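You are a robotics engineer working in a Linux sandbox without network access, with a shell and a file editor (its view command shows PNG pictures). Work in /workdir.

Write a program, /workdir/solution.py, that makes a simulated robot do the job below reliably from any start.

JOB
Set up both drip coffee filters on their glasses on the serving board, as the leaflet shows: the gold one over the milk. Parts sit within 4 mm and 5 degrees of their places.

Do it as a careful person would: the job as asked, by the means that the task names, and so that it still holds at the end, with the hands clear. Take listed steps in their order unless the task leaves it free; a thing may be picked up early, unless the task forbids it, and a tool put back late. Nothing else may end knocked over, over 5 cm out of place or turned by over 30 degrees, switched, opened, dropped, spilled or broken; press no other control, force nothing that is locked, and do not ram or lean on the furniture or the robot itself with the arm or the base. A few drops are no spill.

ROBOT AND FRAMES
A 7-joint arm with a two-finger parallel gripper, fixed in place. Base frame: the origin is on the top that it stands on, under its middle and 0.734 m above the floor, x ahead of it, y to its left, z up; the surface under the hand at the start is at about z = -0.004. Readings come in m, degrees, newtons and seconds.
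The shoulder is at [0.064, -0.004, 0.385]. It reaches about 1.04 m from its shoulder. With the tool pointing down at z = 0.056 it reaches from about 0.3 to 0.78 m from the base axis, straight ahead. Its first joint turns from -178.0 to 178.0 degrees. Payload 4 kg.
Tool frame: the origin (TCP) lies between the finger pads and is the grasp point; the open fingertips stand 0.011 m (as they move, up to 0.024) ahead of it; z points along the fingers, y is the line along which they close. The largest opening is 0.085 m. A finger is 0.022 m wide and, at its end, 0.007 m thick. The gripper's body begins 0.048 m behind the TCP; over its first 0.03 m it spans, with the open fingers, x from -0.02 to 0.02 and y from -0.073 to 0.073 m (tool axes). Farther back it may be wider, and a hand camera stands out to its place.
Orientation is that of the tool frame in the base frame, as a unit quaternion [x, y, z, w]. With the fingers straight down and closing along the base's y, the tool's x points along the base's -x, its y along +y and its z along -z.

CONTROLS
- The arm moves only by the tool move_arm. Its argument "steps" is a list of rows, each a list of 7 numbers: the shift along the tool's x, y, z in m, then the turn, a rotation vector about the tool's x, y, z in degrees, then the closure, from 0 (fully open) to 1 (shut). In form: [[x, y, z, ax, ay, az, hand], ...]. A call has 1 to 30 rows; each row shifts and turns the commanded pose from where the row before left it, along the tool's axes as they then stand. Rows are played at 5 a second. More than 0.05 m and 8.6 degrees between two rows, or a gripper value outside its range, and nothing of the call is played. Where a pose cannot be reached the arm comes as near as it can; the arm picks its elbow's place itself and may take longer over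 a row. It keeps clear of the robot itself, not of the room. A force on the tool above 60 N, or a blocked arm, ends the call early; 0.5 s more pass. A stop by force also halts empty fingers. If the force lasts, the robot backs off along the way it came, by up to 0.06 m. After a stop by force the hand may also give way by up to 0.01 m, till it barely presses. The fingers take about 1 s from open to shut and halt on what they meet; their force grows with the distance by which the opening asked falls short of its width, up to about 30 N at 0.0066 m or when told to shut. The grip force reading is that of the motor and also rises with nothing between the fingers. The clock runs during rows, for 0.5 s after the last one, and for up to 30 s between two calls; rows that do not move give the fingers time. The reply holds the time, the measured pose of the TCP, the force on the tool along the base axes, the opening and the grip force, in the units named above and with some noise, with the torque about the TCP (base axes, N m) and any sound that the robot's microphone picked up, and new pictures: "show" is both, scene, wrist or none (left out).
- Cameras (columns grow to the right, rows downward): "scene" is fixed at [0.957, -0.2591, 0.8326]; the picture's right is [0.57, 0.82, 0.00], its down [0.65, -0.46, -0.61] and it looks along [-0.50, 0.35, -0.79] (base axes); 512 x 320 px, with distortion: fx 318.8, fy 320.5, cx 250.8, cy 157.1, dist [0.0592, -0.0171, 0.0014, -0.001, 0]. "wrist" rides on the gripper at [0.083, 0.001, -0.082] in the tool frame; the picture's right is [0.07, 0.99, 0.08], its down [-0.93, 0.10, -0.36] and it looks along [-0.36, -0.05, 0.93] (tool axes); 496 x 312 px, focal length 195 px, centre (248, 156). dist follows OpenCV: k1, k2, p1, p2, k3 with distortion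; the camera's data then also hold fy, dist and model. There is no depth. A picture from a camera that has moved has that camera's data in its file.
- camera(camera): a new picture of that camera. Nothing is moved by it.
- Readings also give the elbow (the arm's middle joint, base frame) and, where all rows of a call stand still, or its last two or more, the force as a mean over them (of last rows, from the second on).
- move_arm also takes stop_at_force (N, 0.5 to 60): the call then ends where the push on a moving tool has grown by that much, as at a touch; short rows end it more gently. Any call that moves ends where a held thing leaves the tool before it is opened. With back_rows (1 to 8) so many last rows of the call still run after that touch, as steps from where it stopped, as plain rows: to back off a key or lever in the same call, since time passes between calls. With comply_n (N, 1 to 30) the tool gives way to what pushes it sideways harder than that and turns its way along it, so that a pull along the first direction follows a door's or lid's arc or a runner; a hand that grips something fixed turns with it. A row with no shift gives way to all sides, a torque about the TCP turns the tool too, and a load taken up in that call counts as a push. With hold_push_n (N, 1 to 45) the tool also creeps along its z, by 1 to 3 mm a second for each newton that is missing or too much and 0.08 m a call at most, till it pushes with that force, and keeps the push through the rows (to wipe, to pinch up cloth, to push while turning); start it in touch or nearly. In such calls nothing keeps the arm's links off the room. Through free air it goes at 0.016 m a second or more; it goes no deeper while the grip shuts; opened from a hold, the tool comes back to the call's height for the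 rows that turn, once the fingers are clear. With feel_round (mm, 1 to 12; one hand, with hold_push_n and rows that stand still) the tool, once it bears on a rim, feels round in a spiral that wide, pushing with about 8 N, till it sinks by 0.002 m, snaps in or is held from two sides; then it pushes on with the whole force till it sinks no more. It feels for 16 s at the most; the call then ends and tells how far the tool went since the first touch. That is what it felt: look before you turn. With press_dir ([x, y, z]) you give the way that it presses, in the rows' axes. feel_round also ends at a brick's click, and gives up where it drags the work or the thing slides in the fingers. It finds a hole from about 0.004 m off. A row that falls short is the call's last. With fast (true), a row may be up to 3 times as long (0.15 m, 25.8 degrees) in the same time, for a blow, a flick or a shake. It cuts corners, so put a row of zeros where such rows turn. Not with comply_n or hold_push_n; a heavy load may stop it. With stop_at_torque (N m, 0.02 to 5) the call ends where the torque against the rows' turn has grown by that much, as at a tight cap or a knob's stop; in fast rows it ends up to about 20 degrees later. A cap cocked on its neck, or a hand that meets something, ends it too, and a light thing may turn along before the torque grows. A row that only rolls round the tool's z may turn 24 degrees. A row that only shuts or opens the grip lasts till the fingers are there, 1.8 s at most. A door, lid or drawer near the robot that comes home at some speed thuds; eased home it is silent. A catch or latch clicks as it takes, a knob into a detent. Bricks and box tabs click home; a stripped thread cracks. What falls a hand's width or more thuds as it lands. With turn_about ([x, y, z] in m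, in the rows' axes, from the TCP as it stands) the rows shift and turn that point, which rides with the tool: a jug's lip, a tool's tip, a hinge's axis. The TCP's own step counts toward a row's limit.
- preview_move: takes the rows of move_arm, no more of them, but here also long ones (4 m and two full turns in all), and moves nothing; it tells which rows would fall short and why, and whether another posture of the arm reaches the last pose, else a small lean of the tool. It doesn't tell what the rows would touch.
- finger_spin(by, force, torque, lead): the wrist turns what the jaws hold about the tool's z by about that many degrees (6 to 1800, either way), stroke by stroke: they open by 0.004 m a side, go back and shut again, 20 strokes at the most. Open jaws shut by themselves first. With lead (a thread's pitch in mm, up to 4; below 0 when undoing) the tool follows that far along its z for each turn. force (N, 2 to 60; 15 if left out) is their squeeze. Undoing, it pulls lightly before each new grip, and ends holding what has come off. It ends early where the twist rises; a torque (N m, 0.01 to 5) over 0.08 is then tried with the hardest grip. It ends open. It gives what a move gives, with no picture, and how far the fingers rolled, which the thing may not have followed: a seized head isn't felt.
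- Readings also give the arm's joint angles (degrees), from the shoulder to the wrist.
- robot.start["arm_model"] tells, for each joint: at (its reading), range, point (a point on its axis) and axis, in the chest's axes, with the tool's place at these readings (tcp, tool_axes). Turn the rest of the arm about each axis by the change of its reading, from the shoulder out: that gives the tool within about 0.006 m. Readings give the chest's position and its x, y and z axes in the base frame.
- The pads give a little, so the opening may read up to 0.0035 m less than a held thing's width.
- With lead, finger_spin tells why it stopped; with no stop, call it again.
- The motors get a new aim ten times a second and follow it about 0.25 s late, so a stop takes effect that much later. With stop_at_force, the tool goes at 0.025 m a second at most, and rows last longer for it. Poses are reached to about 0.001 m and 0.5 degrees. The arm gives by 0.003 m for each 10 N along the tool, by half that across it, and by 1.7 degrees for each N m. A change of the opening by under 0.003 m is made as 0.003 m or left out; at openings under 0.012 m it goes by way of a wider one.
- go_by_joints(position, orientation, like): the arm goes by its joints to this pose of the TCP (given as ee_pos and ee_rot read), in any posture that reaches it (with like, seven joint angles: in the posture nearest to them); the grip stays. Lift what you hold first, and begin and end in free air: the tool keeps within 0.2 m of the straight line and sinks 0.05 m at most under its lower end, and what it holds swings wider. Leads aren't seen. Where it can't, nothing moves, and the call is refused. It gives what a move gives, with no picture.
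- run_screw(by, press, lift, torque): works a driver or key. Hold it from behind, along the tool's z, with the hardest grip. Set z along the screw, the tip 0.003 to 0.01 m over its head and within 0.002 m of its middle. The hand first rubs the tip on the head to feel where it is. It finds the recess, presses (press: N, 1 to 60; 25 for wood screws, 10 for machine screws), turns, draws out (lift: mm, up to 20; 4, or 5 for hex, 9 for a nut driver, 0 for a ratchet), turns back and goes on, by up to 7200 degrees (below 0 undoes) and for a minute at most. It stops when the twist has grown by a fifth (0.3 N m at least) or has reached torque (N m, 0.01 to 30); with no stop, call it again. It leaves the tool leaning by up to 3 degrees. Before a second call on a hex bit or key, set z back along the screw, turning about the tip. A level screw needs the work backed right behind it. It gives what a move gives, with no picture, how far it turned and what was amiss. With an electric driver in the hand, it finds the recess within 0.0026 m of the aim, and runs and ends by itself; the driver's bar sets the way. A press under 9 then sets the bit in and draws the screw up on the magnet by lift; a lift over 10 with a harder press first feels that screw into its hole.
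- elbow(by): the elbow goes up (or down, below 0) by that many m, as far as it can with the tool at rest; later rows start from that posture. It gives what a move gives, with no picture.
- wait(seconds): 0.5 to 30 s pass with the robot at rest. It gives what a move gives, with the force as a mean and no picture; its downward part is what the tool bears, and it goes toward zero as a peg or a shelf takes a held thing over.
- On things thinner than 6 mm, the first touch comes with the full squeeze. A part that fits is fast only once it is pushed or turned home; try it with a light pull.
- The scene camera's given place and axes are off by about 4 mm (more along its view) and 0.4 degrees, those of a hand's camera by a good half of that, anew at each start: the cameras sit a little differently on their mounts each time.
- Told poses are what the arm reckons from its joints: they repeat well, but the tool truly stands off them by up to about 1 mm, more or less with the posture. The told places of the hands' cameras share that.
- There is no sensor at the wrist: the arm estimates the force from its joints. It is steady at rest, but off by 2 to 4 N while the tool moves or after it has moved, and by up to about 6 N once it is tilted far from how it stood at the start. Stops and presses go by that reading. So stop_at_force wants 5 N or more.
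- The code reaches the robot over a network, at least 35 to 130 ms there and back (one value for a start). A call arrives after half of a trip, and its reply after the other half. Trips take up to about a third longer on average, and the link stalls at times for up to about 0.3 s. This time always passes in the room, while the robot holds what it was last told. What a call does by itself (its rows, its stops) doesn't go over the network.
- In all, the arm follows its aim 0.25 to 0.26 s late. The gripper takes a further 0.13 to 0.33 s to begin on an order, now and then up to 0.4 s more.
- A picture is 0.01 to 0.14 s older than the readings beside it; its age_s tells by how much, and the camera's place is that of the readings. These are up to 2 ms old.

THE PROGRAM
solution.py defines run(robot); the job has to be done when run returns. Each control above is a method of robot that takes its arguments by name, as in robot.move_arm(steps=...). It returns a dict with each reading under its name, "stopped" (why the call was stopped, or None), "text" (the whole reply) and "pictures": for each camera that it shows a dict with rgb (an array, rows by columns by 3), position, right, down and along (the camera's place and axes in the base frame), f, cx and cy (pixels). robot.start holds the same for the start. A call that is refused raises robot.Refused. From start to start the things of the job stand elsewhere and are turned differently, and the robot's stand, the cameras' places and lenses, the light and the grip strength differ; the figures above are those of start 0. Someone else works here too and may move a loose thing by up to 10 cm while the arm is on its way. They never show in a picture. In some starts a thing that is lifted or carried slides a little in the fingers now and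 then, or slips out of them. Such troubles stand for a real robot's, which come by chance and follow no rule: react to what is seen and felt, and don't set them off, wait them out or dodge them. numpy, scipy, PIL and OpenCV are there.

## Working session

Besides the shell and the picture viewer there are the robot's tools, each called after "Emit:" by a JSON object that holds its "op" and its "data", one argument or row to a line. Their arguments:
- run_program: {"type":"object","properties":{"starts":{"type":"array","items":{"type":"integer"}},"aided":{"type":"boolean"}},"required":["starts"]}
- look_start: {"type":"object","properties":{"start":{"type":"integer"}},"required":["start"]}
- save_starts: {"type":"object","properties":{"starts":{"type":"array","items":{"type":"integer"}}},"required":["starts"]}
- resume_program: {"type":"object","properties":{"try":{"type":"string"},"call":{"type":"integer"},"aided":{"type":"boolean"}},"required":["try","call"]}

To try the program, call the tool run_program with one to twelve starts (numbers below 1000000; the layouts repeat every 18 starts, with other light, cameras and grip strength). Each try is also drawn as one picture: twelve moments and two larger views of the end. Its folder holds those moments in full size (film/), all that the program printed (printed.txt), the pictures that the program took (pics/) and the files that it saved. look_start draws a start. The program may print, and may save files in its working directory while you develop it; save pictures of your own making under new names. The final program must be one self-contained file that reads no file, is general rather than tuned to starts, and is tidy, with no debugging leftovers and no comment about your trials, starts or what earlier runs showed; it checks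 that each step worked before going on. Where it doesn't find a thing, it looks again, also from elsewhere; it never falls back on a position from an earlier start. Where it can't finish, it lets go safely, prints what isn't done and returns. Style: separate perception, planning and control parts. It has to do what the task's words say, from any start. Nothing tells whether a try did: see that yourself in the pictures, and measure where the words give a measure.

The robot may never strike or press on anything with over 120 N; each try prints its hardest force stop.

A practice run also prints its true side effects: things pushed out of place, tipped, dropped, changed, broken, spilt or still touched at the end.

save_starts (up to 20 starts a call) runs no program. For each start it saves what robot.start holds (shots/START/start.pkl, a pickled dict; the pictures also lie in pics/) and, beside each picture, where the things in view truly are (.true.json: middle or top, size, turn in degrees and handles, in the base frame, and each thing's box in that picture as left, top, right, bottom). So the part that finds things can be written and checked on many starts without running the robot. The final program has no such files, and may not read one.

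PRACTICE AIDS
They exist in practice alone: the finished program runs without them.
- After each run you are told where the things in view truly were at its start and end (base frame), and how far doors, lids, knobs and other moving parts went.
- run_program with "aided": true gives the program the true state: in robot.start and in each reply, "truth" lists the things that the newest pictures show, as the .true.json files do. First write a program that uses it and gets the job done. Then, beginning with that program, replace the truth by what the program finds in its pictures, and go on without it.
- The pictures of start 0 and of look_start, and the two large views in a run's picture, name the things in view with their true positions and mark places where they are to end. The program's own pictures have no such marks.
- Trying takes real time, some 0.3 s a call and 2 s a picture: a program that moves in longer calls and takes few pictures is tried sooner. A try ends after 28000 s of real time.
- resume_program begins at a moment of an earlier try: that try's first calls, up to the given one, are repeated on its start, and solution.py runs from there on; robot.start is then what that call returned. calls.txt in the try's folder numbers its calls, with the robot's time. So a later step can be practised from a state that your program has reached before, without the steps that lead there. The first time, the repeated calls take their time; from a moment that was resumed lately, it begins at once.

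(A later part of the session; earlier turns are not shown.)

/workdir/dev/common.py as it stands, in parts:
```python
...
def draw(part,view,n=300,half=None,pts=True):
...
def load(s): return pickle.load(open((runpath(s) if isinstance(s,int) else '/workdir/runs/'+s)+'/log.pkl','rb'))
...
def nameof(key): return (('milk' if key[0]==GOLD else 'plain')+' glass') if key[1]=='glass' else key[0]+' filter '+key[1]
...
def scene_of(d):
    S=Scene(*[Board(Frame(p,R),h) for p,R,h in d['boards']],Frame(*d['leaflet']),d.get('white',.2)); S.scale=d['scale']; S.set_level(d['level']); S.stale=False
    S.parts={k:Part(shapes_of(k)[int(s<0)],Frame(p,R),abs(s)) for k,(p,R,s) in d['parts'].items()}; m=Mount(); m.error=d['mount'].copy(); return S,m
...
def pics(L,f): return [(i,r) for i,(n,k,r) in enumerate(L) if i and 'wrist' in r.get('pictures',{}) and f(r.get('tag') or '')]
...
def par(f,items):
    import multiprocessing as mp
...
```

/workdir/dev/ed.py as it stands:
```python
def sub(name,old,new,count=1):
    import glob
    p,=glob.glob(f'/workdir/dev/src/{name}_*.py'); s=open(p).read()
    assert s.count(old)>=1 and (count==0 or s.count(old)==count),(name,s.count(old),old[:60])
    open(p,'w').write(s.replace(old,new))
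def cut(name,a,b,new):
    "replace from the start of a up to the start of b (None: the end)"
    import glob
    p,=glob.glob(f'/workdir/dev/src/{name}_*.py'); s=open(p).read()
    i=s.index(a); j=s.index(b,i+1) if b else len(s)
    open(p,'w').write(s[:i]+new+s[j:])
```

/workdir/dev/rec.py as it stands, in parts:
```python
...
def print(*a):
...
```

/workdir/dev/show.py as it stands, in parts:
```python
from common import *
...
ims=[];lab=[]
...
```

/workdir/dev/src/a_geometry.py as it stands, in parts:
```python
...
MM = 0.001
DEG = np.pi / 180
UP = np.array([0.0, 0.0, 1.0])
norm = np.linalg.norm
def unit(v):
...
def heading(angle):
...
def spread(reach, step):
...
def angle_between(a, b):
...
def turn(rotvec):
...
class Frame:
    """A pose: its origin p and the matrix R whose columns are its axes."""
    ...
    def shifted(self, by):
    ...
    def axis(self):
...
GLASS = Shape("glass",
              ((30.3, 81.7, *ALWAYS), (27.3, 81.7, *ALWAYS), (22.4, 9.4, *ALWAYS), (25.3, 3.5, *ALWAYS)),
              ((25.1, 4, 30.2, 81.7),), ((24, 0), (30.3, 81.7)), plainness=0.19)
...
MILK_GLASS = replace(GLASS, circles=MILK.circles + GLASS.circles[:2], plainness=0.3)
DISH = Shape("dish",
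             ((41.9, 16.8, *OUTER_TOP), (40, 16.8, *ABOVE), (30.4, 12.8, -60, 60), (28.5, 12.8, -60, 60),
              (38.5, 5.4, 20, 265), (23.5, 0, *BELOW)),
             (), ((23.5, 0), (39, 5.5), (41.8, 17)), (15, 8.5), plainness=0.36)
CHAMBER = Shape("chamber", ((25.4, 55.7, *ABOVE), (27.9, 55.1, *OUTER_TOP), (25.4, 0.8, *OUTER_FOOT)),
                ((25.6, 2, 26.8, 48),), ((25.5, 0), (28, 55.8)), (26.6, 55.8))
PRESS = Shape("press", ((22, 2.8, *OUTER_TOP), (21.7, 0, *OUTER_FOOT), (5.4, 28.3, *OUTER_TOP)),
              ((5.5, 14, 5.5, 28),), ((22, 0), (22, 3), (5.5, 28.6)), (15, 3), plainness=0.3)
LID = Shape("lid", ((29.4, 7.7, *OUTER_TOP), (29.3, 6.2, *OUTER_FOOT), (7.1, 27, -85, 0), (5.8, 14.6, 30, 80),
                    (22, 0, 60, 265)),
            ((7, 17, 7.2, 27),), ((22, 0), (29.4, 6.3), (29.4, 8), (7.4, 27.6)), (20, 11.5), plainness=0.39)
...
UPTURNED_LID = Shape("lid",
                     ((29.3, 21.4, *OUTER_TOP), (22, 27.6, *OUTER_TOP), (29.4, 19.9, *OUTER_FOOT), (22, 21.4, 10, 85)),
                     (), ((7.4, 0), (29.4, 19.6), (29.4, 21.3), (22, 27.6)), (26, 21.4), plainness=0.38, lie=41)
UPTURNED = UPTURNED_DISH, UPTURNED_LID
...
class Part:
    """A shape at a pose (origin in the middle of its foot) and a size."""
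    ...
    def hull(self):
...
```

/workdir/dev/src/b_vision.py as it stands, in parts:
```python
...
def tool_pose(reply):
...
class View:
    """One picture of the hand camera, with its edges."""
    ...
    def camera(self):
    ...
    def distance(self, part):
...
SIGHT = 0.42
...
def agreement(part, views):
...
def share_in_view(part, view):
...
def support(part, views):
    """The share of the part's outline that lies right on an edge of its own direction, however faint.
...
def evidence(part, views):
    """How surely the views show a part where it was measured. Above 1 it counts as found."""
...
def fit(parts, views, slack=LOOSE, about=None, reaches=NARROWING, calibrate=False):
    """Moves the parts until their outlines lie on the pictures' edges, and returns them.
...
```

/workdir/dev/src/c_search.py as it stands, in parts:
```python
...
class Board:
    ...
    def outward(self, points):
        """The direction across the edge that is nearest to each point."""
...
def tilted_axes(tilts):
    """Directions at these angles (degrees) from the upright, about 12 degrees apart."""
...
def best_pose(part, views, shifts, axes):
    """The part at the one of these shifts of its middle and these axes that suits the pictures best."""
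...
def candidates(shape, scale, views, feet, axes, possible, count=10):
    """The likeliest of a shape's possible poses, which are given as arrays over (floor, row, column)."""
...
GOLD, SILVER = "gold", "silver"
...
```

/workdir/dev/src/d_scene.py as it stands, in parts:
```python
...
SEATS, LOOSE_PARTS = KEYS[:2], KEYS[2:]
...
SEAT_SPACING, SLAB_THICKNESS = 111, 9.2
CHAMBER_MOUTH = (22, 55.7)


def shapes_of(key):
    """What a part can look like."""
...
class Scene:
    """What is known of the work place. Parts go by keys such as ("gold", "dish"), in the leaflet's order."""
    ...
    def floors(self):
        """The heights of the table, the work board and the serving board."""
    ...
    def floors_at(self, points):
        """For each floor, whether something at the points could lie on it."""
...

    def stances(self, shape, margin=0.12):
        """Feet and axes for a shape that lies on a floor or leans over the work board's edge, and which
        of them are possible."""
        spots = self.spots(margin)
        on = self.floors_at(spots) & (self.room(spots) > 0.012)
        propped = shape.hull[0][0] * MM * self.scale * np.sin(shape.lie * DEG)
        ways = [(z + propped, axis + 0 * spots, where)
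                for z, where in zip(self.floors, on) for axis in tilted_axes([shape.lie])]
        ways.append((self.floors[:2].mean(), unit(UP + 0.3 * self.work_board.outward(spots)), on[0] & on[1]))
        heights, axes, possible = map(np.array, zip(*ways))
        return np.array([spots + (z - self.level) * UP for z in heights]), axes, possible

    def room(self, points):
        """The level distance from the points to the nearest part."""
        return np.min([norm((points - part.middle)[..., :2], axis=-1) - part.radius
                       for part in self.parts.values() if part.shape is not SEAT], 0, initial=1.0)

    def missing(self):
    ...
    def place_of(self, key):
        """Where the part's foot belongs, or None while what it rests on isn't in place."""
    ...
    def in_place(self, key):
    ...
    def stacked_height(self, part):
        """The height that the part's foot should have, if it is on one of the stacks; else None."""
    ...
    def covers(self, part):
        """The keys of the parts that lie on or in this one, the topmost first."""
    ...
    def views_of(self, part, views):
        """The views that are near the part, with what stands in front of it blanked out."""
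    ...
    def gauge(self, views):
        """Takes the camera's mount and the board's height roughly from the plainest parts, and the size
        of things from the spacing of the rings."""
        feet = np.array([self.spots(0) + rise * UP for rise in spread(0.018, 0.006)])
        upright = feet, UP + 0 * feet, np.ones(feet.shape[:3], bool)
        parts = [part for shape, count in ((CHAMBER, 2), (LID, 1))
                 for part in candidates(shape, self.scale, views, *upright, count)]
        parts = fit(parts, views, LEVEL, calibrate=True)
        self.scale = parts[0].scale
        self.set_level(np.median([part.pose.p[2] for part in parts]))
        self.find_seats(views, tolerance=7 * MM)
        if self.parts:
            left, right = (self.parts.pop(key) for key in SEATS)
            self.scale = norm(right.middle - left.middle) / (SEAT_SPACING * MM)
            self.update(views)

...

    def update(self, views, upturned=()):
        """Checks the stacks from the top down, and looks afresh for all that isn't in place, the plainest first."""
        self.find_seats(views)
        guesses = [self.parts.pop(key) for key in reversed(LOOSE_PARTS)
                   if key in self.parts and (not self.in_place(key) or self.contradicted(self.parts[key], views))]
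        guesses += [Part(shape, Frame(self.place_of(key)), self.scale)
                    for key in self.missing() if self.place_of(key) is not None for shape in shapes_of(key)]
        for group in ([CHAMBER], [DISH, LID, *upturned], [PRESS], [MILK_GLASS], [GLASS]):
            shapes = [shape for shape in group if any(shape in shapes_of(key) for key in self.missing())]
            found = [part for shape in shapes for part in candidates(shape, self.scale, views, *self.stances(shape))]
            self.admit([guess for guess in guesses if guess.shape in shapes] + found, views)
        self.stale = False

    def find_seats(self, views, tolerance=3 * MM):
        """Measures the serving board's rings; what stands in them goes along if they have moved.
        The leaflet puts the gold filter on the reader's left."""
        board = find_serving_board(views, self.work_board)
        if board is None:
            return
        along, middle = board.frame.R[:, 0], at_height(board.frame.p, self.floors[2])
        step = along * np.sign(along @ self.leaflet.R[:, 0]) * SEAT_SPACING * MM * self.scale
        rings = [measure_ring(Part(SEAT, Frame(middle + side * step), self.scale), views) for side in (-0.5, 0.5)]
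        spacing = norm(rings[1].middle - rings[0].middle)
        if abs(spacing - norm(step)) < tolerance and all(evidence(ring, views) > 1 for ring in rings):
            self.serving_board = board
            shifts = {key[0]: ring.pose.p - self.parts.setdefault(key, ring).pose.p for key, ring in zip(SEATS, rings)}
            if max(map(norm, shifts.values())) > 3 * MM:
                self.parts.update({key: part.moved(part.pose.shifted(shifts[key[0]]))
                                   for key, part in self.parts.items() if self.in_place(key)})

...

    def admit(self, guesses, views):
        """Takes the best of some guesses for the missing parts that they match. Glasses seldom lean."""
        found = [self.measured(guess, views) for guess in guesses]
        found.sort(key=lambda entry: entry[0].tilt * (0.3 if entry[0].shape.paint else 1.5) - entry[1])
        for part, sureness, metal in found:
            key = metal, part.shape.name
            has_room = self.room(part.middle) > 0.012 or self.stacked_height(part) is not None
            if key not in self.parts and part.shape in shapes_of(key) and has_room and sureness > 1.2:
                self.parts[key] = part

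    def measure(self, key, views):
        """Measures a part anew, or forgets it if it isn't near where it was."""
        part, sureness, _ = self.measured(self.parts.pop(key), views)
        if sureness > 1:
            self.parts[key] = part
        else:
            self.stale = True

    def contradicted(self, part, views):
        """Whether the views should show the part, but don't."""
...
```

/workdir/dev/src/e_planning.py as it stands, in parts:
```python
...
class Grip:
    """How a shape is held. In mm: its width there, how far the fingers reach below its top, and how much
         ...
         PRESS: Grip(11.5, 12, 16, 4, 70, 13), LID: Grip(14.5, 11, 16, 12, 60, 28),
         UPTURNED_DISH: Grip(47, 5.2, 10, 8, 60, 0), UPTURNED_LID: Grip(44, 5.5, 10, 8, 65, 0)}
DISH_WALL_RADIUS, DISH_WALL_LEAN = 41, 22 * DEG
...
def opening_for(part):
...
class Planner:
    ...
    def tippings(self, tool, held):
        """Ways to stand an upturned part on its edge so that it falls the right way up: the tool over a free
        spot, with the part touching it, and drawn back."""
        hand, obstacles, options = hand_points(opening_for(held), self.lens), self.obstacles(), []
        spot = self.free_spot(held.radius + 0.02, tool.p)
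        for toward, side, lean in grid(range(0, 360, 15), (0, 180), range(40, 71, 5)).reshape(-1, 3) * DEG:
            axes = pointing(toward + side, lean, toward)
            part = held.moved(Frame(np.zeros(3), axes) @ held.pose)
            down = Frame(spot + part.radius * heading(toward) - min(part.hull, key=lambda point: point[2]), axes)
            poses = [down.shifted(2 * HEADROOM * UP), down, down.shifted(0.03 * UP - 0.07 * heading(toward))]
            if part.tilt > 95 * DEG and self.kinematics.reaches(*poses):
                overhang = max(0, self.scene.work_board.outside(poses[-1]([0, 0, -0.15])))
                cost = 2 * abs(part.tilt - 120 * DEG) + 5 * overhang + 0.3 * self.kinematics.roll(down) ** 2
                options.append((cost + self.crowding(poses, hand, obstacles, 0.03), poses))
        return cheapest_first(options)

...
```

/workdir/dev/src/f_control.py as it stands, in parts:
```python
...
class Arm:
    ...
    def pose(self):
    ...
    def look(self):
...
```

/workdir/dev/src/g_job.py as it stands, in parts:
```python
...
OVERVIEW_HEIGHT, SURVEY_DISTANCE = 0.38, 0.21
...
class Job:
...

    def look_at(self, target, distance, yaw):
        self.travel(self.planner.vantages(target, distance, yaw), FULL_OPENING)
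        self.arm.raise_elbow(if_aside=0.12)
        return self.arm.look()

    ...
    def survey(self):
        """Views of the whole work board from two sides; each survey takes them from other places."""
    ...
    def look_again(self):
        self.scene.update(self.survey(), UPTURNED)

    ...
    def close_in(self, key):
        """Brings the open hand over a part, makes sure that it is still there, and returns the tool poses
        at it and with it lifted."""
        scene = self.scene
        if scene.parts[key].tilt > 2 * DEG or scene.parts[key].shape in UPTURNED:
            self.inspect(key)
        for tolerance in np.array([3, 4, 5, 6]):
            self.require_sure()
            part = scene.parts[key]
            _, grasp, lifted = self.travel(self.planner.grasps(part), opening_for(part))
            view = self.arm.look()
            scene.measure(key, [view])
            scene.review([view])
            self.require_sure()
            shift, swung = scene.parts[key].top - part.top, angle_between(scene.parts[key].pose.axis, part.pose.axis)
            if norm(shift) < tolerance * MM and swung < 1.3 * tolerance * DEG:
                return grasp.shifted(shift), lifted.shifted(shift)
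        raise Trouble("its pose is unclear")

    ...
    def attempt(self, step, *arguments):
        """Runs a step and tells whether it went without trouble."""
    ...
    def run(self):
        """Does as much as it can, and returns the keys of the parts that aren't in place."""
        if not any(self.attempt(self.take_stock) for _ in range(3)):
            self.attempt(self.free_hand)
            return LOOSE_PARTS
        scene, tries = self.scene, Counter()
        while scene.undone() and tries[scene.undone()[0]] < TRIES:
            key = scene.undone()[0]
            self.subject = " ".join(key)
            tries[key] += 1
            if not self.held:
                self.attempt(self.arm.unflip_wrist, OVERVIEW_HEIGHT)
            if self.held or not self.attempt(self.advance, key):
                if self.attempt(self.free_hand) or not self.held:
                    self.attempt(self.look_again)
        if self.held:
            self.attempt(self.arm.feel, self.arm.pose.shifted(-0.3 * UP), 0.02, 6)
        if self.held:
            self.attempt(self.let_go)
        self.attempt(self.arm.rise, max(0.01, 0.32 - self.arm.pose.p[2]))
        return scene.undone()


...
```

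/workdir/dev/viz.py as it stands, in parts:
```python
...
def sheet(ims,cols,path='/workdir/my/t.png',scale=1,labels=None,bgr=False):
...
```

```bash
cd /workdir/dev; cat > t1.py <<'EOF'
from common import *
np.set_printoptions(precision=1)
for d,ii in(('018_start62',(255,256,257)),('018_start63',(738,739))):
  L=load(d)
  for i in ii: n,k,r=L[i]; print(d,i,n,r.get('joint angles'),np.array(r['ee_pos'])*1000,r['text'].split('\n')[-1][:200] if 'reach' in r['text'] else '')
for d,nm in(('018_start58','gold filter dish'),('018_start59','silver filter dish'),('018_start60','silver filter lid'),('018_start61','gold filter dish'),('018_start63','silver filter lid')):
  L=load(d); print([t for _,_,r in L for t in r.get('truth',[]) if t['name']==nm][-1])
EOF
python t1.py | cut -c1-260; python show.py 018_start58 386,390-394 018_start63 556,560-563,673-683 | cut -c1-170
```

```text
018_start62 255 elbow [21.9, 68.5, -76.9, 96.6, -106.5, -72.5, 175.3] [315.  438.1 163.1] chest axes: [[1.0, 0.0, 0.0], [0.0, 1.0, 0.0], [0.0, 0.0, 1.0]]
018_start62 256 move_arm [21.9, 68.5, -76.9, 96.6, -106.6, -72.5, 175.3] [315.  438.1 163. ] 
018_start62 257 move_arm [27.8, 72.6, -119.2, 80.2, -99.6, -117.5, 175.4] [313.2 437.2 373.6] chest axes: [[1.0, 0.0, 0.0], [0.0, 1.0, 0.0], [0.0, 0.0, 1.0]]
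018_start63 738 move_arm [-6.1, 81.0, -99.6, 87.5, -102.9, -102.7, 175.5] [484.6 237.4 208.3] 
018_start63 739 move_arm [-2.1, 75.0, -112.8, 78.3, -105.4, -117.7, 175.1] [481.9 238.1 328.5] chest axes: [[1.0, 0.0, 0.0], [0.0, 1.0, 0.0], [0.0, 0.0, 1.0]]
{'name': 'gold filter dish', 'centre': [0.305, 0.08, 0.027], 'size': [0.079, 0.077, 0.016], 'yaw': -27.0, 'tilt': 160, 'foot_top_z': [0.0, 0.053]}
{'name': 'silver filter dish', 'centre': [0.531, 0.003, 0.111], 'size': [0.085, 0.083, 0.017], 'yaw': 163.0, 'tilt': 9, 'foot_top_z': [0.093, 0.129]}
{'name': 'silver filter lid', 'centre': [0.304, -0.252, 0.033], 'size': [0.062, 0.062, 0.029], 'yaw': 122.0, 'tilt': 121, 'foot_top_z': [-0.011, 0.078]}
{'name': 'gold filter dish', 'centre': [0.148, -0.397, 0.101], 'size': [0.078, 0.076, 0.016], 'yaw': -170.0, 'tilt': 0, 'foot_top_z': [0.093, 0.109]}
{'name': 'silver filter lid', 'centre': [0.222, 0.28, 0.024], 'size': [0.058, 0.058, 0.027], 'yaw': -68.0, 'tilt': 140, 'foot_top_z': [-0.005, 0.053]}
386 advance/take/close_in/travel gold dish 2 [307.7  83.7  90.9] yaw -31 lean 5 w 0.0542 [-1.1, -0.8, 1.1]  
390 advance/take/close_in gold dish 1 [305.7  45.9  88.7] yaw -78 lean 40 w 0.0542 [-1.7, -2.0, -0.5]  
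391 advance/take gold dish 13 [303.5  74.   52.9] yaw -78 lean 39 w 0.0542 [-1.8, -1.2, 1.2]  
392 advance/take gold dish 2 [303.4  74.   52.6] yaw -78 lean 40 w 0.0476 [-1.8, -0.6, 1.1]  
393 advance/take gold dish 2 [303.3  74.   52.6] yaw -78 lean 39 w 0.0549 [-1.8, -0.6, 0.9]  
394 advance/take gold dish 6 [305.6  46.   88.8] yaw -78 lean 40 w 0.0549 [-3.1, -0.6, 1.9]  
556 advance/take/close_in/travel silver lid 2 [393.7 410.1 120. ] yaw 1 lean 0 w 0.0528 [-0.3, 2.1, 0.6]  
560 advance/take/close_in silver lid 1 [391.2 403.6  68.6] yaw 51 lean 4 w 0.0528 [0.0, 2.0, -0.8]  
561 advance/take silver lid 9 [390.1 404.7  39.6] yaw 51 lean 4 w 0.0528 [0.2, 1.4, 0.3]  
562 advance/take silver lid 2 [390.2 404.7  39.9] yaw 51 lean 4 w 0.0464 [-0.3, 1.1, 0.2]  
563 advance/take silver lid 2 [390.2 404.6  39.8] yaw 51 lean 4 w 0.0538 [0.2, 1.0, -0.2]  
673 advance/take/close_in silver lid 1 [393.5 403.3  68.6] yaw 51 lean 4 w 0.0531 [-0.3, 2.3, 0.7]  
674 advance/take silver lid 9 [390.9 404.8  40.8] yaw 51 lean 4 w 0.0531 [-0.4, 2.1, 0.0]  
675 advance/take silver lid 2 [391.  404.7  41.1] yaw 52 lean 4 w 0.0454 [0.1, 2.6, 0.2]  
676 advance/take silver lid 6 [392.  405.6  65.5] yaw 51 lean 4 w 0.0454 [-0.3, 1.8, -0.6]  
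677 advance/take/check_hold silver lid 1 [391.9 405.5  65.4] yaw 51 lean 4 w 0.0454 [-0.1, 1.9, -0.4]  
678 preview_move every row is in reach
679 advance/set_aside/tip_over/travel silver lid 19 [289.7 318.6  92. ] yaw 0 lean 55 w 0.0454 [-1.0, 0.4, -0.1]  
680 advance/set_aside/tip_over silver lid 20 [290.3 318.9  42. ] yaw 0 lean 55 w 0.0454 [-0.7, 0.8, -0.6]  
681 advance/set_aside/tip_over silver lid 2 [290.3 318.8  42.1] yaw 0 lean 55 w 0.0538 [-0.9, 0.6, -0.4]  
682 advance/set_aside/tip_over silver lid 16 [218.8 318.8  71.8] yaw 0 lean 55 w 0.0541 [0.0, 1.3, 0.7]  
683 free_hand 9 [219.2 318.5 121.9] yaw 0 lean 55 w 0.0541 [-1.0, 0.4, 0.4]  
```

View /workdir/my/t.png

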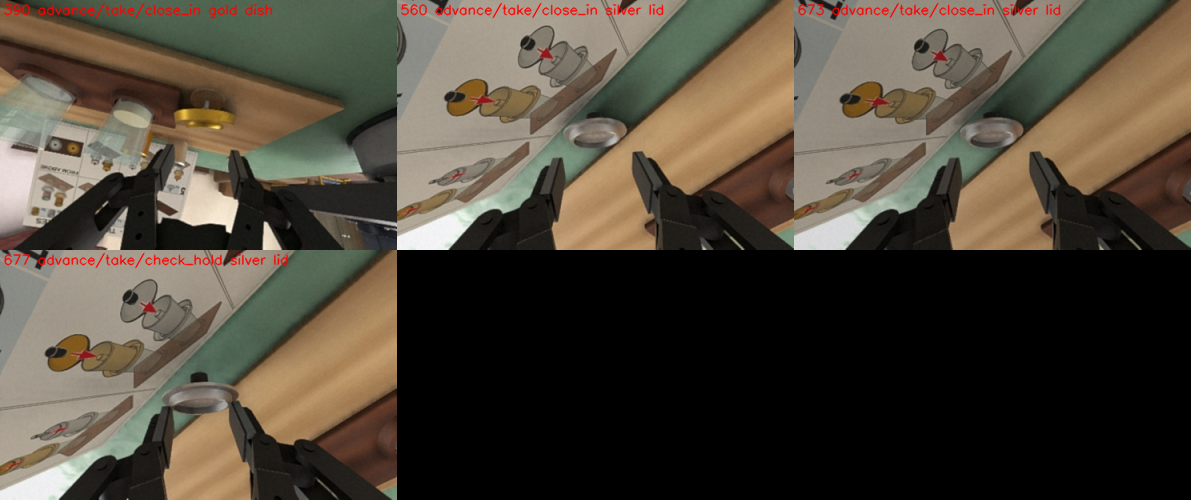

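```bash
cd /workdir/dev; python - <<'EOF'
from ed import *
sub('e',"UPTURNED_DISH: Grip(47, 5.2, 10, 8, 60, 0), UPTURNED_LID: Grip(44, 5.5, 10, 8, 65, 0)","UPTURNED_DISH: Grip(49.5, 5.2, 10, 8, 60, 0), UPTURNED_LID: Grip(46.5, 5.5, 9, 30, 65, 0)")
sub('e',"down.shifted(0.03 * UP - 0.07 * heading(toward))","down.shifted(0.01 * UP - 0.06 * heading(toward))")
cut('d',"    def stances(self","    def room(self",'''    def stances(self, shape, tilt):
        """Feet and axes for a shape that rests on a floor at a tilt (degrees) or leans over the work board's
        edge, and which of them are possible."""
        spots = self.spots(SEARCH_MARGIN)
        on = self.floors_at(spots) & (self.room(spots) > 0.012)
        lowest = Part(shape, Frame(np.zeros(3), turn([tilt * DEG, 0, 0])), self.scale).hull[:, 2].min()
        ways = [(z - lowest, axis + 0 * spots, where)
                for z, where in zip(self.floors, on) for axis in tilted_axes([tilt])]
        ways.append((self.floors[:2].mean(), unit(UP + 0.3 * self.work_board.outward(spots)), on[0] & on[1]))
        heights, axes, possible = map(np.array, zip(*ways))
        return np.array([spots + (z - self.level) * UP for z in heights]), axes, possible

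    def level_stances(self, rises):
        """The same for level things at these heights over the work board."""
        feet = np.array([self.spots(0) + rise * UP for rise in rises])
        return feet, UP + 0 * feet, np.ones(feet.shape[:3], bool)

''')
sub('d',"""        feet = np.array([self.spots(0) + rise * UP for rise in spread(0.018, 0.006)])
        upright = feet, UP + 0 * feet, np.ones(feet.shape[:3], bool)
""","""        upright = self.level_stances(spread(0.018, 0.006))
""")
sub('d',"CHAMBER_MOUTH = (22, 55.7)\n","CHAMBER_MOUTH = (22, 55.7)\nSEARCH_MARGIN = 0.12\n")
cut('d',"    def update(self","    def find_seats",'''    def wanted(self, shapes):
        return [shape for shape in shapes if any(shape in shapes_of(key) for key in self.missing())]

    def update(self, views, thorough=False):
        """Checks the stacks from the top down, and looks afresh for all that isn't in place, the plainest first.
        A part that is now hidden under another is taken to be where it was."""
        self.find_seats(views)
        unsure = {key: self.parts.pop(key) for key in reversed(LOOSE_PARTS)
                  if key in self.parts and (not self.in_place(key) or self.contradicted(self.parts[key], views))}
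        guesses = [*unsure.values()] + [Part(shapes_of(key)[0], Frame(self.place_of(key)), self.scale)
                                        for key in self.missing() if self.place_of(key) is not None]
        for group in ([CHAMBER], [DISH, LID, *UPTURNED] if thorough else [DISH, LID], [PRESS], [MILK_GLASS], [GLASS]):
            found = [part for shape in self.wanted(group)
                     for part in candidates(shape, self.scale, views, *self.stances(shape, shape.lie))]
            self.admit([guess for guess in guesses if guess.shape in self.wanted(group)] + found, views)
        if thorough:
            self.find_fallen(views)
        self.parts.update({key: part for key, part in unsure.items() if key not in self.parts and self.covers(part)})
        self.stale = False

    def find_fallen(self, views):
        """Looks for missing dishes and lids on top of other things and at any tilt."""
        guesses = []
        for shape in self.wanted([DISH, LID, *UPTURNED]):
            guesses += candidates(shape, self.scale, views, *self.level_stances(np.arange(0.012, 0.17, 0.005)))
            for tilt in range(15, 61, 15):
                guesses += candidates(shape, self.scale, views, *self.stances(shape, tilt), count=3)
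        self.admit(guesses, views, anywhere=True)

''')
cut('d',"    def admit(self","    def measure(self",'''    def admit(self, guesses, views, anywhere=False):
        """Takes the best of some guesses for the missing parts that they match. Glasses seldom lean, and a
        part that lies on or against another has to be seen very clearly."""
        found = [self.measured(guess, views) for guess in guesses]
        found.sort(key=lambda entry: entry[0].tilt * (0.3 if entry[0].shape.paint else 1.5) - entry[1])
        for part, sureness, metal in found:
            key = metal, part.shape.name
            has_room = self.room(part.middle) > 0.012 or self.stacked_height(part) is not None
            sure = sureness > 1.5 if anywhere else sureness > 1.2 and has_room
            if sure and key not in self.parts and part.shape in shapes_of(key):
                self.parts[key] = part

''')
sub('a',"(26, 21.4), plainness=0.38, lie=41)","(26, 21.4), plainness=0.39, lie=41)")
sub('g',"self.scene.update(self.survey(), UPTURNED)","self.scene.update(self.survey(), thorough=True)")
sub('g',"""            if not self.held:
                self.attempt(self.arm.unflip_wrist, OVERVIEW_HEIGHT)
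""","")
sub('g',"""    def look_at(self, target, distance, yaw):
""","""    def look_at(self, target, distance, yaw):
        self.attempt(self.arm.unflip_wrist, OVERVIEW_HEIGHT)
""")
sub('g',"""opening_for(part))
            view = self.arm.look()
""","""opening_for(part))
            if part.shape in UPTURNED:
                return grasp, lifted
            view = self.arm.look()
""")
EOF
cat > t1.py <<'EOF'
from common import *
def one(a):
    d,i,key=a
    L=load(d); S,m=scene_of(L[i][2]['snap']); V=[View(r,m) for j,r in pics(L,lambda t:t=='look_again/survey') if j<=i][-12:]
    rec=[]; om=Scene.measured
    def measured(self,g,v): r=om(self,g,v); rec.append(r); return r
    Scene.measured=measured
    t=time.time(); S.update(V,True); Scene.measured=om
    T=[t for _,_,r in L[:i+1] for t in r.get('truth',[]) if t['name']==nameof(key)][-1]; p=S.parts.get(key)
    o=f"{d} {i} t{time.time()-t:.0f} {S.missing()} {p and ((p.middle-T['centre'])*1000).round(1)} {p and round(p.tilt/DEG)} true {T['tilt']}\n"
    for sh in shapes_of(key): o+='    '+str([(round(float(e),2),g[0],round(p.tilt/DEG),round(norm(p.middle-T['centre'])*1000)) for p,e,g in sorted(rec,key=lambda r:-r[1]) if p.shape is sh][:7])+'\n'
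    print(o,end='',flush=True)
par(one,[('018_start59',233,(SILVER,'dish')),('018_start60',537,(SILVER,'lid')),('018_start61',159,(GOLD,'dish')),('018_start61',199,(GOLD,'dish')),('018_start60',615,(SILVER,'lid')),('018_start63',738,(SILVER,'lid'))])
EOF
ulimit -v 3500000; timeout 570 python t1.py
```

```text
018_start60 537 t75 [('silver', 'lid')] None None true 121
    [(1.05, 's', 62, 271), (1.03, 's', 63, 264), (0.97, 's', 10, 152), (0.97, 's', 4, 160), (0.89, 'g', 45, 299), (0.83, 's', 56, 206), (0.81, 's', 45, 194)]
    [(1.3, 's', 61, 264), (1.29, 's', 62, 252), (1.15, 's', 50, 156), (1.14, 's', 51, 183), (1.12, 'g', 46, 217), (1.05, 's', 58, 274), (0.89, 's', 48, 277)]
018_start59 233 t102 [('silver', 'dish')] None None true 9
    [(1.29, 's', 3, 334), (1.28, 's', 2, 333), (1.26, 's', 11, 9), (1.15, 'g', 1, 253), (1.05, 's', 44, 275), (0.98, 's', 46, 301), (0.95, 's', 46, 237)]
    [(1.12, 's', 35, 324), (0.94, 's', 53, 330), (0.93, 's', 58, 176), (0.92, 's', 48, 285), (0.91, 's', 41, 234), (0.84, 's', 54, 270), (0.83, 's', 25, 304)]
018_start61 159 t110 [] [-0.5 -0.2 -0.3] 0 true 0
    [(2.0, 'g', 0, 1), (1.7, 's', 0, 200), (1.69, 's', 0, 200), (1.27, 's', 2, 293), (1.22, 'g', 2, 289), (1.2, 's', 48, 333), (1.16, 's', 0, 196)]
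    [(1.11, 's', 0, 196), (1.08, 's', 0, 196), (1.06, 'g', 0, 6), (1.05, 's', 49, 344), (0.94, 's', 67, 175), (0.9, 's', 66, 159), (0.83, 's', 47, 188)]
018_start60 615 t13 [] [ -23.  -168.8  -34. ] 51 true 121
    [(0.87, 's', 3, 152), (0.59, 's', 9, 238), (0.56, 's', 6, 192), (0.54, 's', 25, 229), (0.51, 's', 9, 235), (0.5, 's', 0, 214), (0.48, 's', 8, 174)]
    [(1.21, 's', 51, 174), (1.16, 's', 48, 205), (1.1, 's', 50, 188), (1.01, 's', 49, 157), (0.93, 's', 46, 278), (0.87, 's', 45, 182), (0.87, 's', 45, 253)]
018_start61 199 t106 [] [-0.6 -0.2 -0.3] 0 true 0
    [(1.97, 'g', 0, 1), (1.76, 's', 0, 200), (1.76, 's', 0, 200), (1.75, 's', 0, 200), (1.29, 's', 2, 293), (1.29, 's', 2, 293), (1.21, 's', 47, 212)]
    [(1.08, 's', 0, 196), (1.05, 's', 44, 193), (1.05, 's', 41, 308), (1.03, 'g', 2, 7), (1.01, 's', 0, 197), (0.89, 's', 46, 220), (0.88, 's', 61, 254)]
018_start63 738 t13 [] [ 0.7  0.6 -0.7] 41 true 139
    [(0.87, 's', 9, 216), (0.59, 's', 20, 408), (0.59, 's', 16, 427), (0.53, 's', 20, 516), (0.53, 's', 19, 201), (0.5, 's', 19, 342), (0.47, 's', 18, 251)]
    [(1.4, 's', 41, 1), (1.39, 's', 50, 355), (1.35, 's', 49, 331), (1.17, 's', 42, 262), (1.0, 's', 42, 190), (0.97, 's', 41, 105), (0.94, 's', 43, 151)]
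```

```bash
cd /workdir/dev; cat > t2.py <<'EOF'
from common import *
ims=[];lab=[]
for d,i,key,sh,tilts in [('018_start59',233,(SILVER,'dish'),DISH,(9,)),('018_start60',537,(SILVER,'lid'),UPTURNED_LID,(59,)),('018_start63',738,(SILVER,'lid'),UPTURNED_LID,(41,))]:
    L=load(d); S,m=scene_of(L[i][2]['snap']); V=[View(r,m) for j,r in pics(L,lambda t:t=='look_again/survey') if j<=i][-12:]
    if i==738: V=[View(r,m) for j,r in pics(L,lambda t:'close_in/inspect' in t) if 540<j<840][:8:2]+V[:0]
    T=[t for _,_,r in L[:i+1] for t in r.get('truth',[]) if t['name']==nameof(key)][-1]
    if i==738: V=[View(r,m) for j,r in pics(L,lambda t:'close_in/inspect' in t) if 820<j<840]+[View(r,m) for j,r in pics(L,lambda t:t=='look_again/survey') if j<=i][-12:]
    p=Part(sh,Frame(np.array(T['centre'])-UP*sh.hull[-1][1]*MM*S.scale/2),S.scale); W=S.views_of(p,V)
    p=best_pose(p,W,np.zeros((1,3)),tilted_axes(tilts)); p,=fit([p],W); print(d,evidence(p,W),agreement(p,W),support(p,W),evidence(p,[v for v in V if v.distance(p)<SIGHT]),p.tilt/DEG,(p.middle-T['centre'])*1000,p.hull[:,2].min()-S.level)
    V=sorted([v for v in V if share_in_view(p,v)>.9],key=lambda v:v.distance(p))[:4]
    ims+=[draw(p,v) for v in V]
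sheet(ims,4)
EOF
python t2.py
```

```text
018_start59 1.9536993634420905 0.8224324207471352 0.6014787 1.9536993634420905 8.413073844605417 [-0.134  0.516  0.31 ] 0.09486952332920208
018_start60 1.1368975439918094 0.5580573391105775 0.3522841 0.9126676012167827 58.327124027391115 [-0.178 -1.12  -0.472] -0.000509419023828445
018_start63 1.247442084682873 0.5870803313972729 0.4031554 0.8269894650205172 41.648472526336995 [ 0.744  0.603 -0.666] -0.001558761442549534
```

View /workdir/my/t.png

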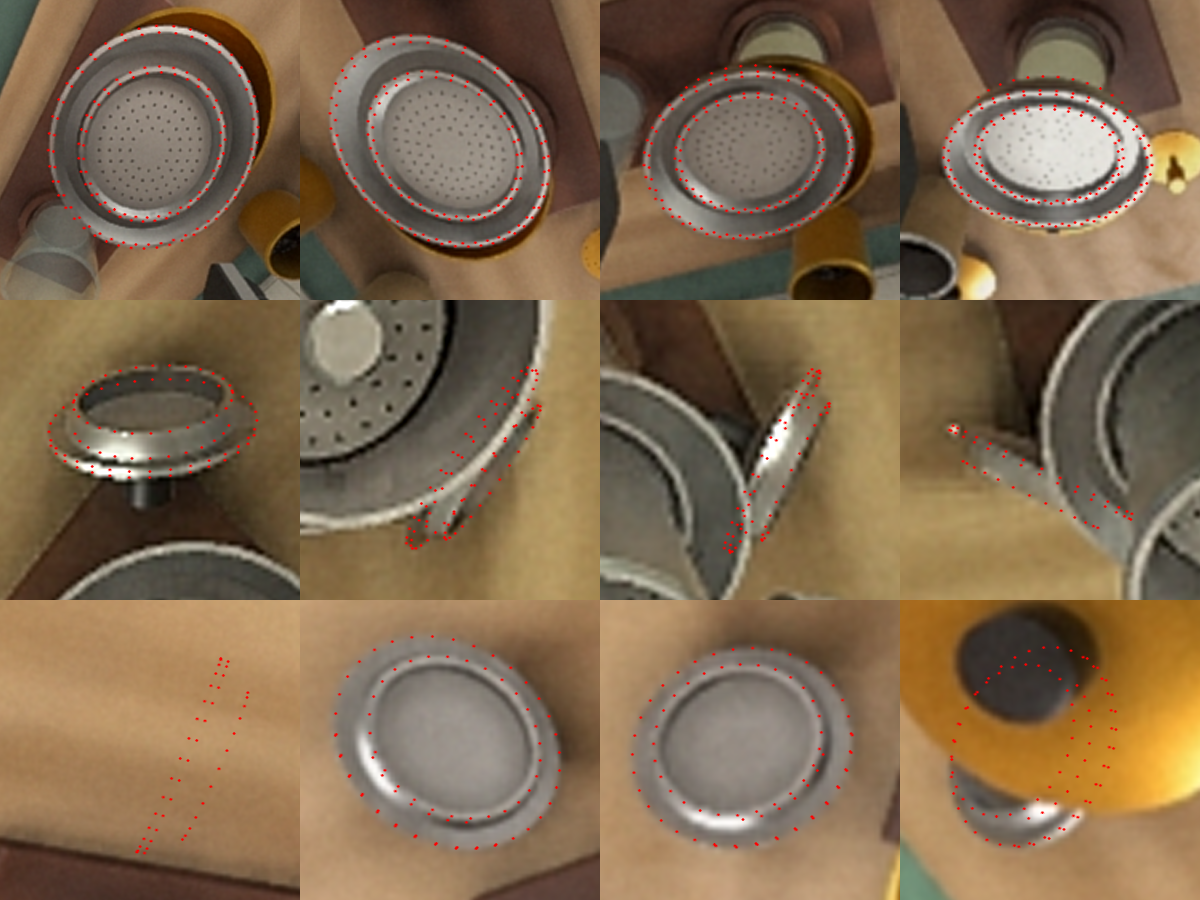

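```bash
cd /workdir/dev; cat > t2.py <<'EOF'
from common import *
L=load('018_start63'); S,m=scene_of(L[740][2]['snap']); p=S.parts['silver','lid']; ims=[];lab=[]
for j,r in pics(L,lambda t:True):
    if 684<j<739 or 820<j<837:
        v=View(r,m); print(j,r['tag'][-25:],round(v.distance(p),2),round(float(share_in_view(p,v)),2),round(float(agreement(p,[v])),2),r['pictures']['wrist'].get('age_s'),r['t'],round(angle_between(p.pose.axis,v.camera.p-p.middle)/DEG))
        if v.distance(p)<.2: ims.append(v.rgb.astype('u1')); lab.append(str(j))
sheet(ims,3,labels=lab,scale=.8)
EOF
python t2.py
```

```text
688 look_again/survey 0.53 0.01 0.0 0.118 1412.3 29
691 look_again/survey 0.45 1.0 0.0 0.115 1415.6 29
694 look_again/survey 0.37 0.7 0.38 0.113 1418.9 34
697 look_again/survey 0.33 1.0 0.08 0.107 1422.2 48
700 look_again/survey 0.34 1.0 0.61 0.118 1425.5 66
703 look_again/survey 0.38 1.0 0.44 0.131 1430.0 76
706 look_again/survey 0.36 1.0 0.27 0.109 1433.5 60
709 look_again/survey 0.39 1.0 0.04 0.12 1437.1 43
712 look_again/survey 0.49 0.41 0.0 0.122 1440.7 34
716 look_again/survey 0.34 1.0 0.17 0.131 1446.4 41
720 look_again/survey 0.32 1.0 0.79 0.103 1454.7 20
738 look_again/survey 0.3 1.0 0.8 0.127 1462.4 17
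827 ose_in/inspect silver lid 0.25 1.0 -0.17 0.11 1641.0 90
831 ose_in/inspect silver lid 0.18 0.0 0.0 0.117 1650.2 71
836 /take/close_in silver lid 0.12 0.0 0.0 0.122 1659.9 66
```

```bash
cd /workdir/dev; python show.py 018_start63 823-840 | cut -c1-170; python - <<'EOF'
from common import *
L=load('018_start63')
for i in (740,827,836): print(L[i][2]['snap']['parts']['silver','lid'][0])
print([(i,t['centre']) for i,(_,_,r) in enumerate(L) for t in r.get('truth',[]) if t['name']=='silver filter lid' and 730<i<850][::3])
EOF
```

```text
823 advance/take/close_in/inspect/travel silver lid 11 [215.8 276.4 319.8] yaw 110 lean 0 w 0.0848 [-0.9, 1.8, 0.6]  
824 advance/take/close_in/inspect/travel silver lid 30 [215.4 276.6 175. ] yaw 111 lean 0 w 0.0848 [-0.3, 2.6, -1.4]  
825 advance/take/close_in/inspect/travel silver lid 18 [215.9 276.6  97.5] yaw 110 lean 0 w 0.0848 [-0.3, 2.1, 0.1]  
826 advance/take/close_in/inspect silver lid 0 [216.1 276.9  97.3] yaw 110 lean 0 w 0.0848 [-0.1, 2.5, 0.2]  
827 advance/take/close_in/inspect silver lid 1 [216.  276.8  97.1] yaw 110 lean 0 w 0.0848 [-0.3, 2.1, 0.4]  
828 preview_move every row is in reach
829 advance/take/close_in/inspect/travel silver lid 20 [215.4 275.2 150.2] yaw 11 lean 0 w 0.0848 [-0.5, 1.8, -0.5]  
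830 advance/take/close_in/inspect/travel silver lid 14 [215.2 275.4  96.8] yaw 11 lean 0 w 0.0848 [0.7, 1.6, -0.4]  
831 advance/take/close_in/inspect silver lid 1 [215.2 275.4  96.9] yaw 11 lean 0 w 0.0848 [0.7, 1.7, -0.2]  
832 advance/take/close_in/travel silver lid 2 [215.2 275.4  96.9] yaw 11 lean 0 w 0.0528 [0.5, 1.6, -0.3]  
833 preview_move every row is in reach
834 advance/take/close_in/travel silver lid 10 [229.4 280.3 150.1] yaw 21 lean 24 w 0.0528 [0.6, 2.0, -1.1]  
835 advance/take/close_in/travel silver lid 17 [229.6 279.6  83.9] yaw 21 lean 24 w 0.0528 [0.3, 2.1, -0.4]  
836 advance/take/close_in silver lid 1 [229.7 279.7  84. ] yaw 21 lean 24 w 0.0528 [0.0, 2.2, -0.6]  
837 advance/take silver lid 10 [217.  275.8  54.3] yaw 21 lean 23 w 0.0528 [1.0, 2.4, -0.2]  
838 advance/take silver lid 2 [216.9 275.7  54.3] yaw 21 lean 23 w 0.0464 [0.5, 2.9, -0.1]  
839 advance/take silver lid 2 [216.9 275.8  54.3] yaw 21 lean 23 w 0.0531 [0.6, 2.9, -0.3]  
840 advance/take silver lid 5 [230.2 279.8  84.4] yaw 20 lean 24 w 0.0531 [0.0, 2.6, -1.3]  
[0.364 0.318 0.013]
[0.232 0.282 0.014]
[0.231 0.283 0.014]
[(731, [0.372, 0.319, 0.024]), (734, [0.372, 0.319, 0.024]), (737, [0.372, 0.319, 0.024]), (740, [0.372, 0.319, 0.024]), (743, [0.372, 0.319, 0.024]), (746, [0.372, 0.319, 0.024]), (749, [0.372, 0.319, 0.024]), (752, [0.372, 0.319, 0.024]), (755, [0.372, 0.319, 0.024]), (758, [0.373, 0.319, 0.049]), (761, [0.268, 0.303, 0.09]), (764, [0.222, 0.278, 0.024]), (767, [0.222, 0.278, 0.024]), (770, [0.222, 0.278, 0.024]), (773, [0.222, 0.278, 0.024]), (776, [0.222, 0.278, 0.024]), (779, [0.222, 0.278, 0.024]), (782, [0.222, 0.278, 0.024]), (785, [0.222, 0.278, 0.024]), (788, [0.222, 0.278, 0.024]), (791, [0.222, 0.278, 0.024]), (794, [0.222, 0.278, 0.024]), (797, [0.222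, 0.278, 0.024]), (800, [0.222, 0.278, 0.024]), (803, [0.222, 0.278, 0.024]), (806, [0.222, 0.278, 0.024]), (809, [0.222, 0.278, 0.024]), (812, [0.222, 0.278, 0.024]), (815, [0.222, 0.278, 0.024]), (818, [0.222, 0.278, 0.024]), (821, [0.222, 0.278, 0.024]), (824, [0.222, 0.278, 0.024]), (827, [0.222, 0.278, 0.024]), (830, [0.222, 0.278, 0.024]), (833, [0.222, 0.278, 0.024]), (836, [0.222, 0.278, 0.024]), (839, [0.222, 0.279, 0.024]), (842, [0.222, 0.279, 0.024]), (845, [0.222, 0.279, 0.024]), (848, [0.222, 0.279, 0.024])]
```

View /workdir/my/t.png

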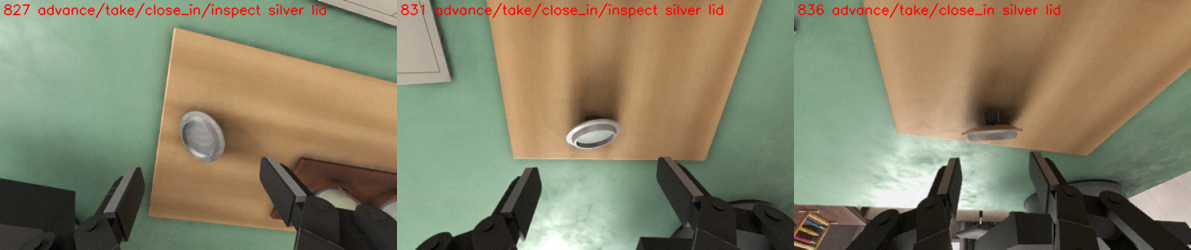

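```bash
cd /workdir/dev; cat > tr.py <<'EOF'
# usage: tr.py run name a-b,...
from common import *
np.set_printoptions(precision=0)
L=load(sys.argv[1])
for rg in sys.argv[3].split(','):
  a=[int(x) for x in rg.split('-')]
  for i in range(a[0],a[-1]+1):
    r=L[i][2]
    for t in r.get('truth',[]):
        if t['name']==sys.argv[2]: print(i,r['tag'].split('/')[-1].split()[0],np.array(r['ee_pos'])*1000,tool_pose(r).axis.round(2).tolist(),r['gripper_width'],np.array(r['ft_force']),np.array(t['centre'])*1000,t['tilt'],'STOP'*bool(r['stopped']))
EOF
python tr.py 018_start63 "silver filter lid" 674-683,756-764
```

```text
674 take [391. 405.  41.] [-0.06, 0.05, -1.0] 0.0531 [-0.  2.  0.] [400. 418.  12.] 139 
675 take [391. 405.  41.] [-0.06, 0.05, -1.0] 0.0454 [0. 3. 0.] [400. 418.  12.] 139 
676 take [392. 406.  66.] [-0.06, 0.05, -1.0] 0.0454 [-0.  2. -1.] [401. 419.  37.] 139 
677 check_hold [392. 406.  65.] [-0.06, 0.05, -1.0] 0.0454 [-0.  2. -0.] [401. 419.  37.] 139 Traceback (most recent call last):
  File "/workdir/dev/tr.py", line 10, in <module>
    if t['name']==sys.argv[2]: print(i,r['tag'].split('/')[-1].split()[0],np.array(r['ee_pos'])*1000,tool_pose(r).axis.round(2).tolist(),r['gripper_width'],np.array(r['ft_force']),np.array(t['centre'])*1000,t['tilt'],'STOP'*bool(r['stopped']))
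                                                                                   ~^^^^^^^^^^
KeyError: 'ee_pos'
```

```bash
cd /workdir/dev; sed -i "s/if t\['name'\]==sys.argv\[2\]:/if t['name']==sys.argv[2] and 'ee_pos' in r:/" tr.py; python tr.py 018_start63 "silver filter lid" 679-683,756-764
```

```text
679 travel [290. 319.  92.] [0.82, 0.0, -0.57] 0.0454 [-1.  0. -0.] [323. 318.  89.] 84 
680 tip_over [290. 319.  42.] [0.82, 0.0, -0.57] 0.0454 [-1.  1. -1.] [323. 318.  39.] 84 
681 tip_over [290. 319.  42.] [0.82, 0.0, -0.57] 0.0538 [-1.  1. -0.] [372. 319.  24.] 139 
682 tip_over [219. 319.  72.] [0.82, 0.0, -0.57] 0.0541 [0. 1. 1.] [372. 319.  24.] 139 
683 free_hand [219. 318. 122.] [0.82, 0.0, -0.57] 0.0541 [-1.  0.  0.] [372. 319.  24.] 139 
756 take [376. 328.  54.] [0.45, -0.28, -0.85] 0.0528 [ 0.  2. -1.] [372. 319.  24.] 139 
757 take [377. 328.  54.] [0.45, -0.28, -0.85] 0.0454 [0. 1. 0.] [372. 320.  24.] 139 
758 take [377. 328.  79.] [0.46, -0.28, -0.85] 0.0454 [ 0.  2. -0.] [373. 319.  49.] 140 
759 check_hold [377. 328.  79.] [0.46, -0.28, -0.84] 0.0454 [-0.  2. -0.] [373. 319.  49.] 140 
761 travel [295. 318.  98.] [-0.56, -0.32, -0.76] 0.0454 [-0.  2. -2.] [268. 303.  90.] 74 
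762 tip_over [294. 317.  48.] [-0.56, -0.32, -0.77] 0.0454 [ 1.  2. -2.] [267. 302.  40.] 74 
763 tip_over [294. 317.  48.] [-0.56, -0.32, -0.77] 0.0541 [ 1.  2. -2.] [222. 278.  24.] 140 
764 tip_over [354. 352.  77.] [-0.56, -0.32, -0.76] 0.0541 [-0.  2. -1.] [222. 278.  24.] 140 
```

```bash
cd /workdir/dev; cat > t2.py <<'EOF'
from common import *
for d,key,lo,hi,rs,hs in(('018_start63',(SILVER,'lid'),820,1000,np.arange(17,32,.25),np.arange(18,30,.5)),('018_start58',(GOLD,'dish'),170,390,np.arange(20,44,.25),np.arange(-1,19,.5))):
    L=load(d); P=[r for j,r in pics(L,lambda t:'close_in/inspect' in t or t=='look_again/survey') if lo<j<hi]
    S,m=scene_of(next(r['snap'] for r in P if 'inspect' in r['tag'])); p=S.parts[key]; V=[v for v in (View(r,m) for r in P) if v.distance(p)<.27 and share_in_view(p,v)>.9]
    V=S.views_of(p,V); p,=fit([p],V); print(d,len(V),evidence(p,V))
    f=lambda r,h:float(evidence(replace(p,shape=replace(p.shape,circles=((r,h,-60,85),))),V))
    A=np.array([[f(r,h) for h in hs] for r in rs]); pk=(A==ndimage.maximum_filter(A,(5,7)))&(A>1)
    print([(float(rs[i]),float(hs[j]),round(float(A[i,j]),2)) for i,j in zip(*np.nonzero(pk))])
EOF
timeout 550 python t2.py
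```

```text
018_start63 6 1.4006475562707945
[(21.75, 27.5, 1.37), (24.75, 23.0, 1.06), (29.5, 22.0, 1.65)]
018_start58 18 1.8551565052007484
[(23.0, 17.0, 1.67), (25.75, 11.5, 1.38), (26.25, 14.0, 1.37), (38.75, 11.0, 2.37), (41.75, 1.0, 1.27), (43.0, 5.0, 1.34)]
```

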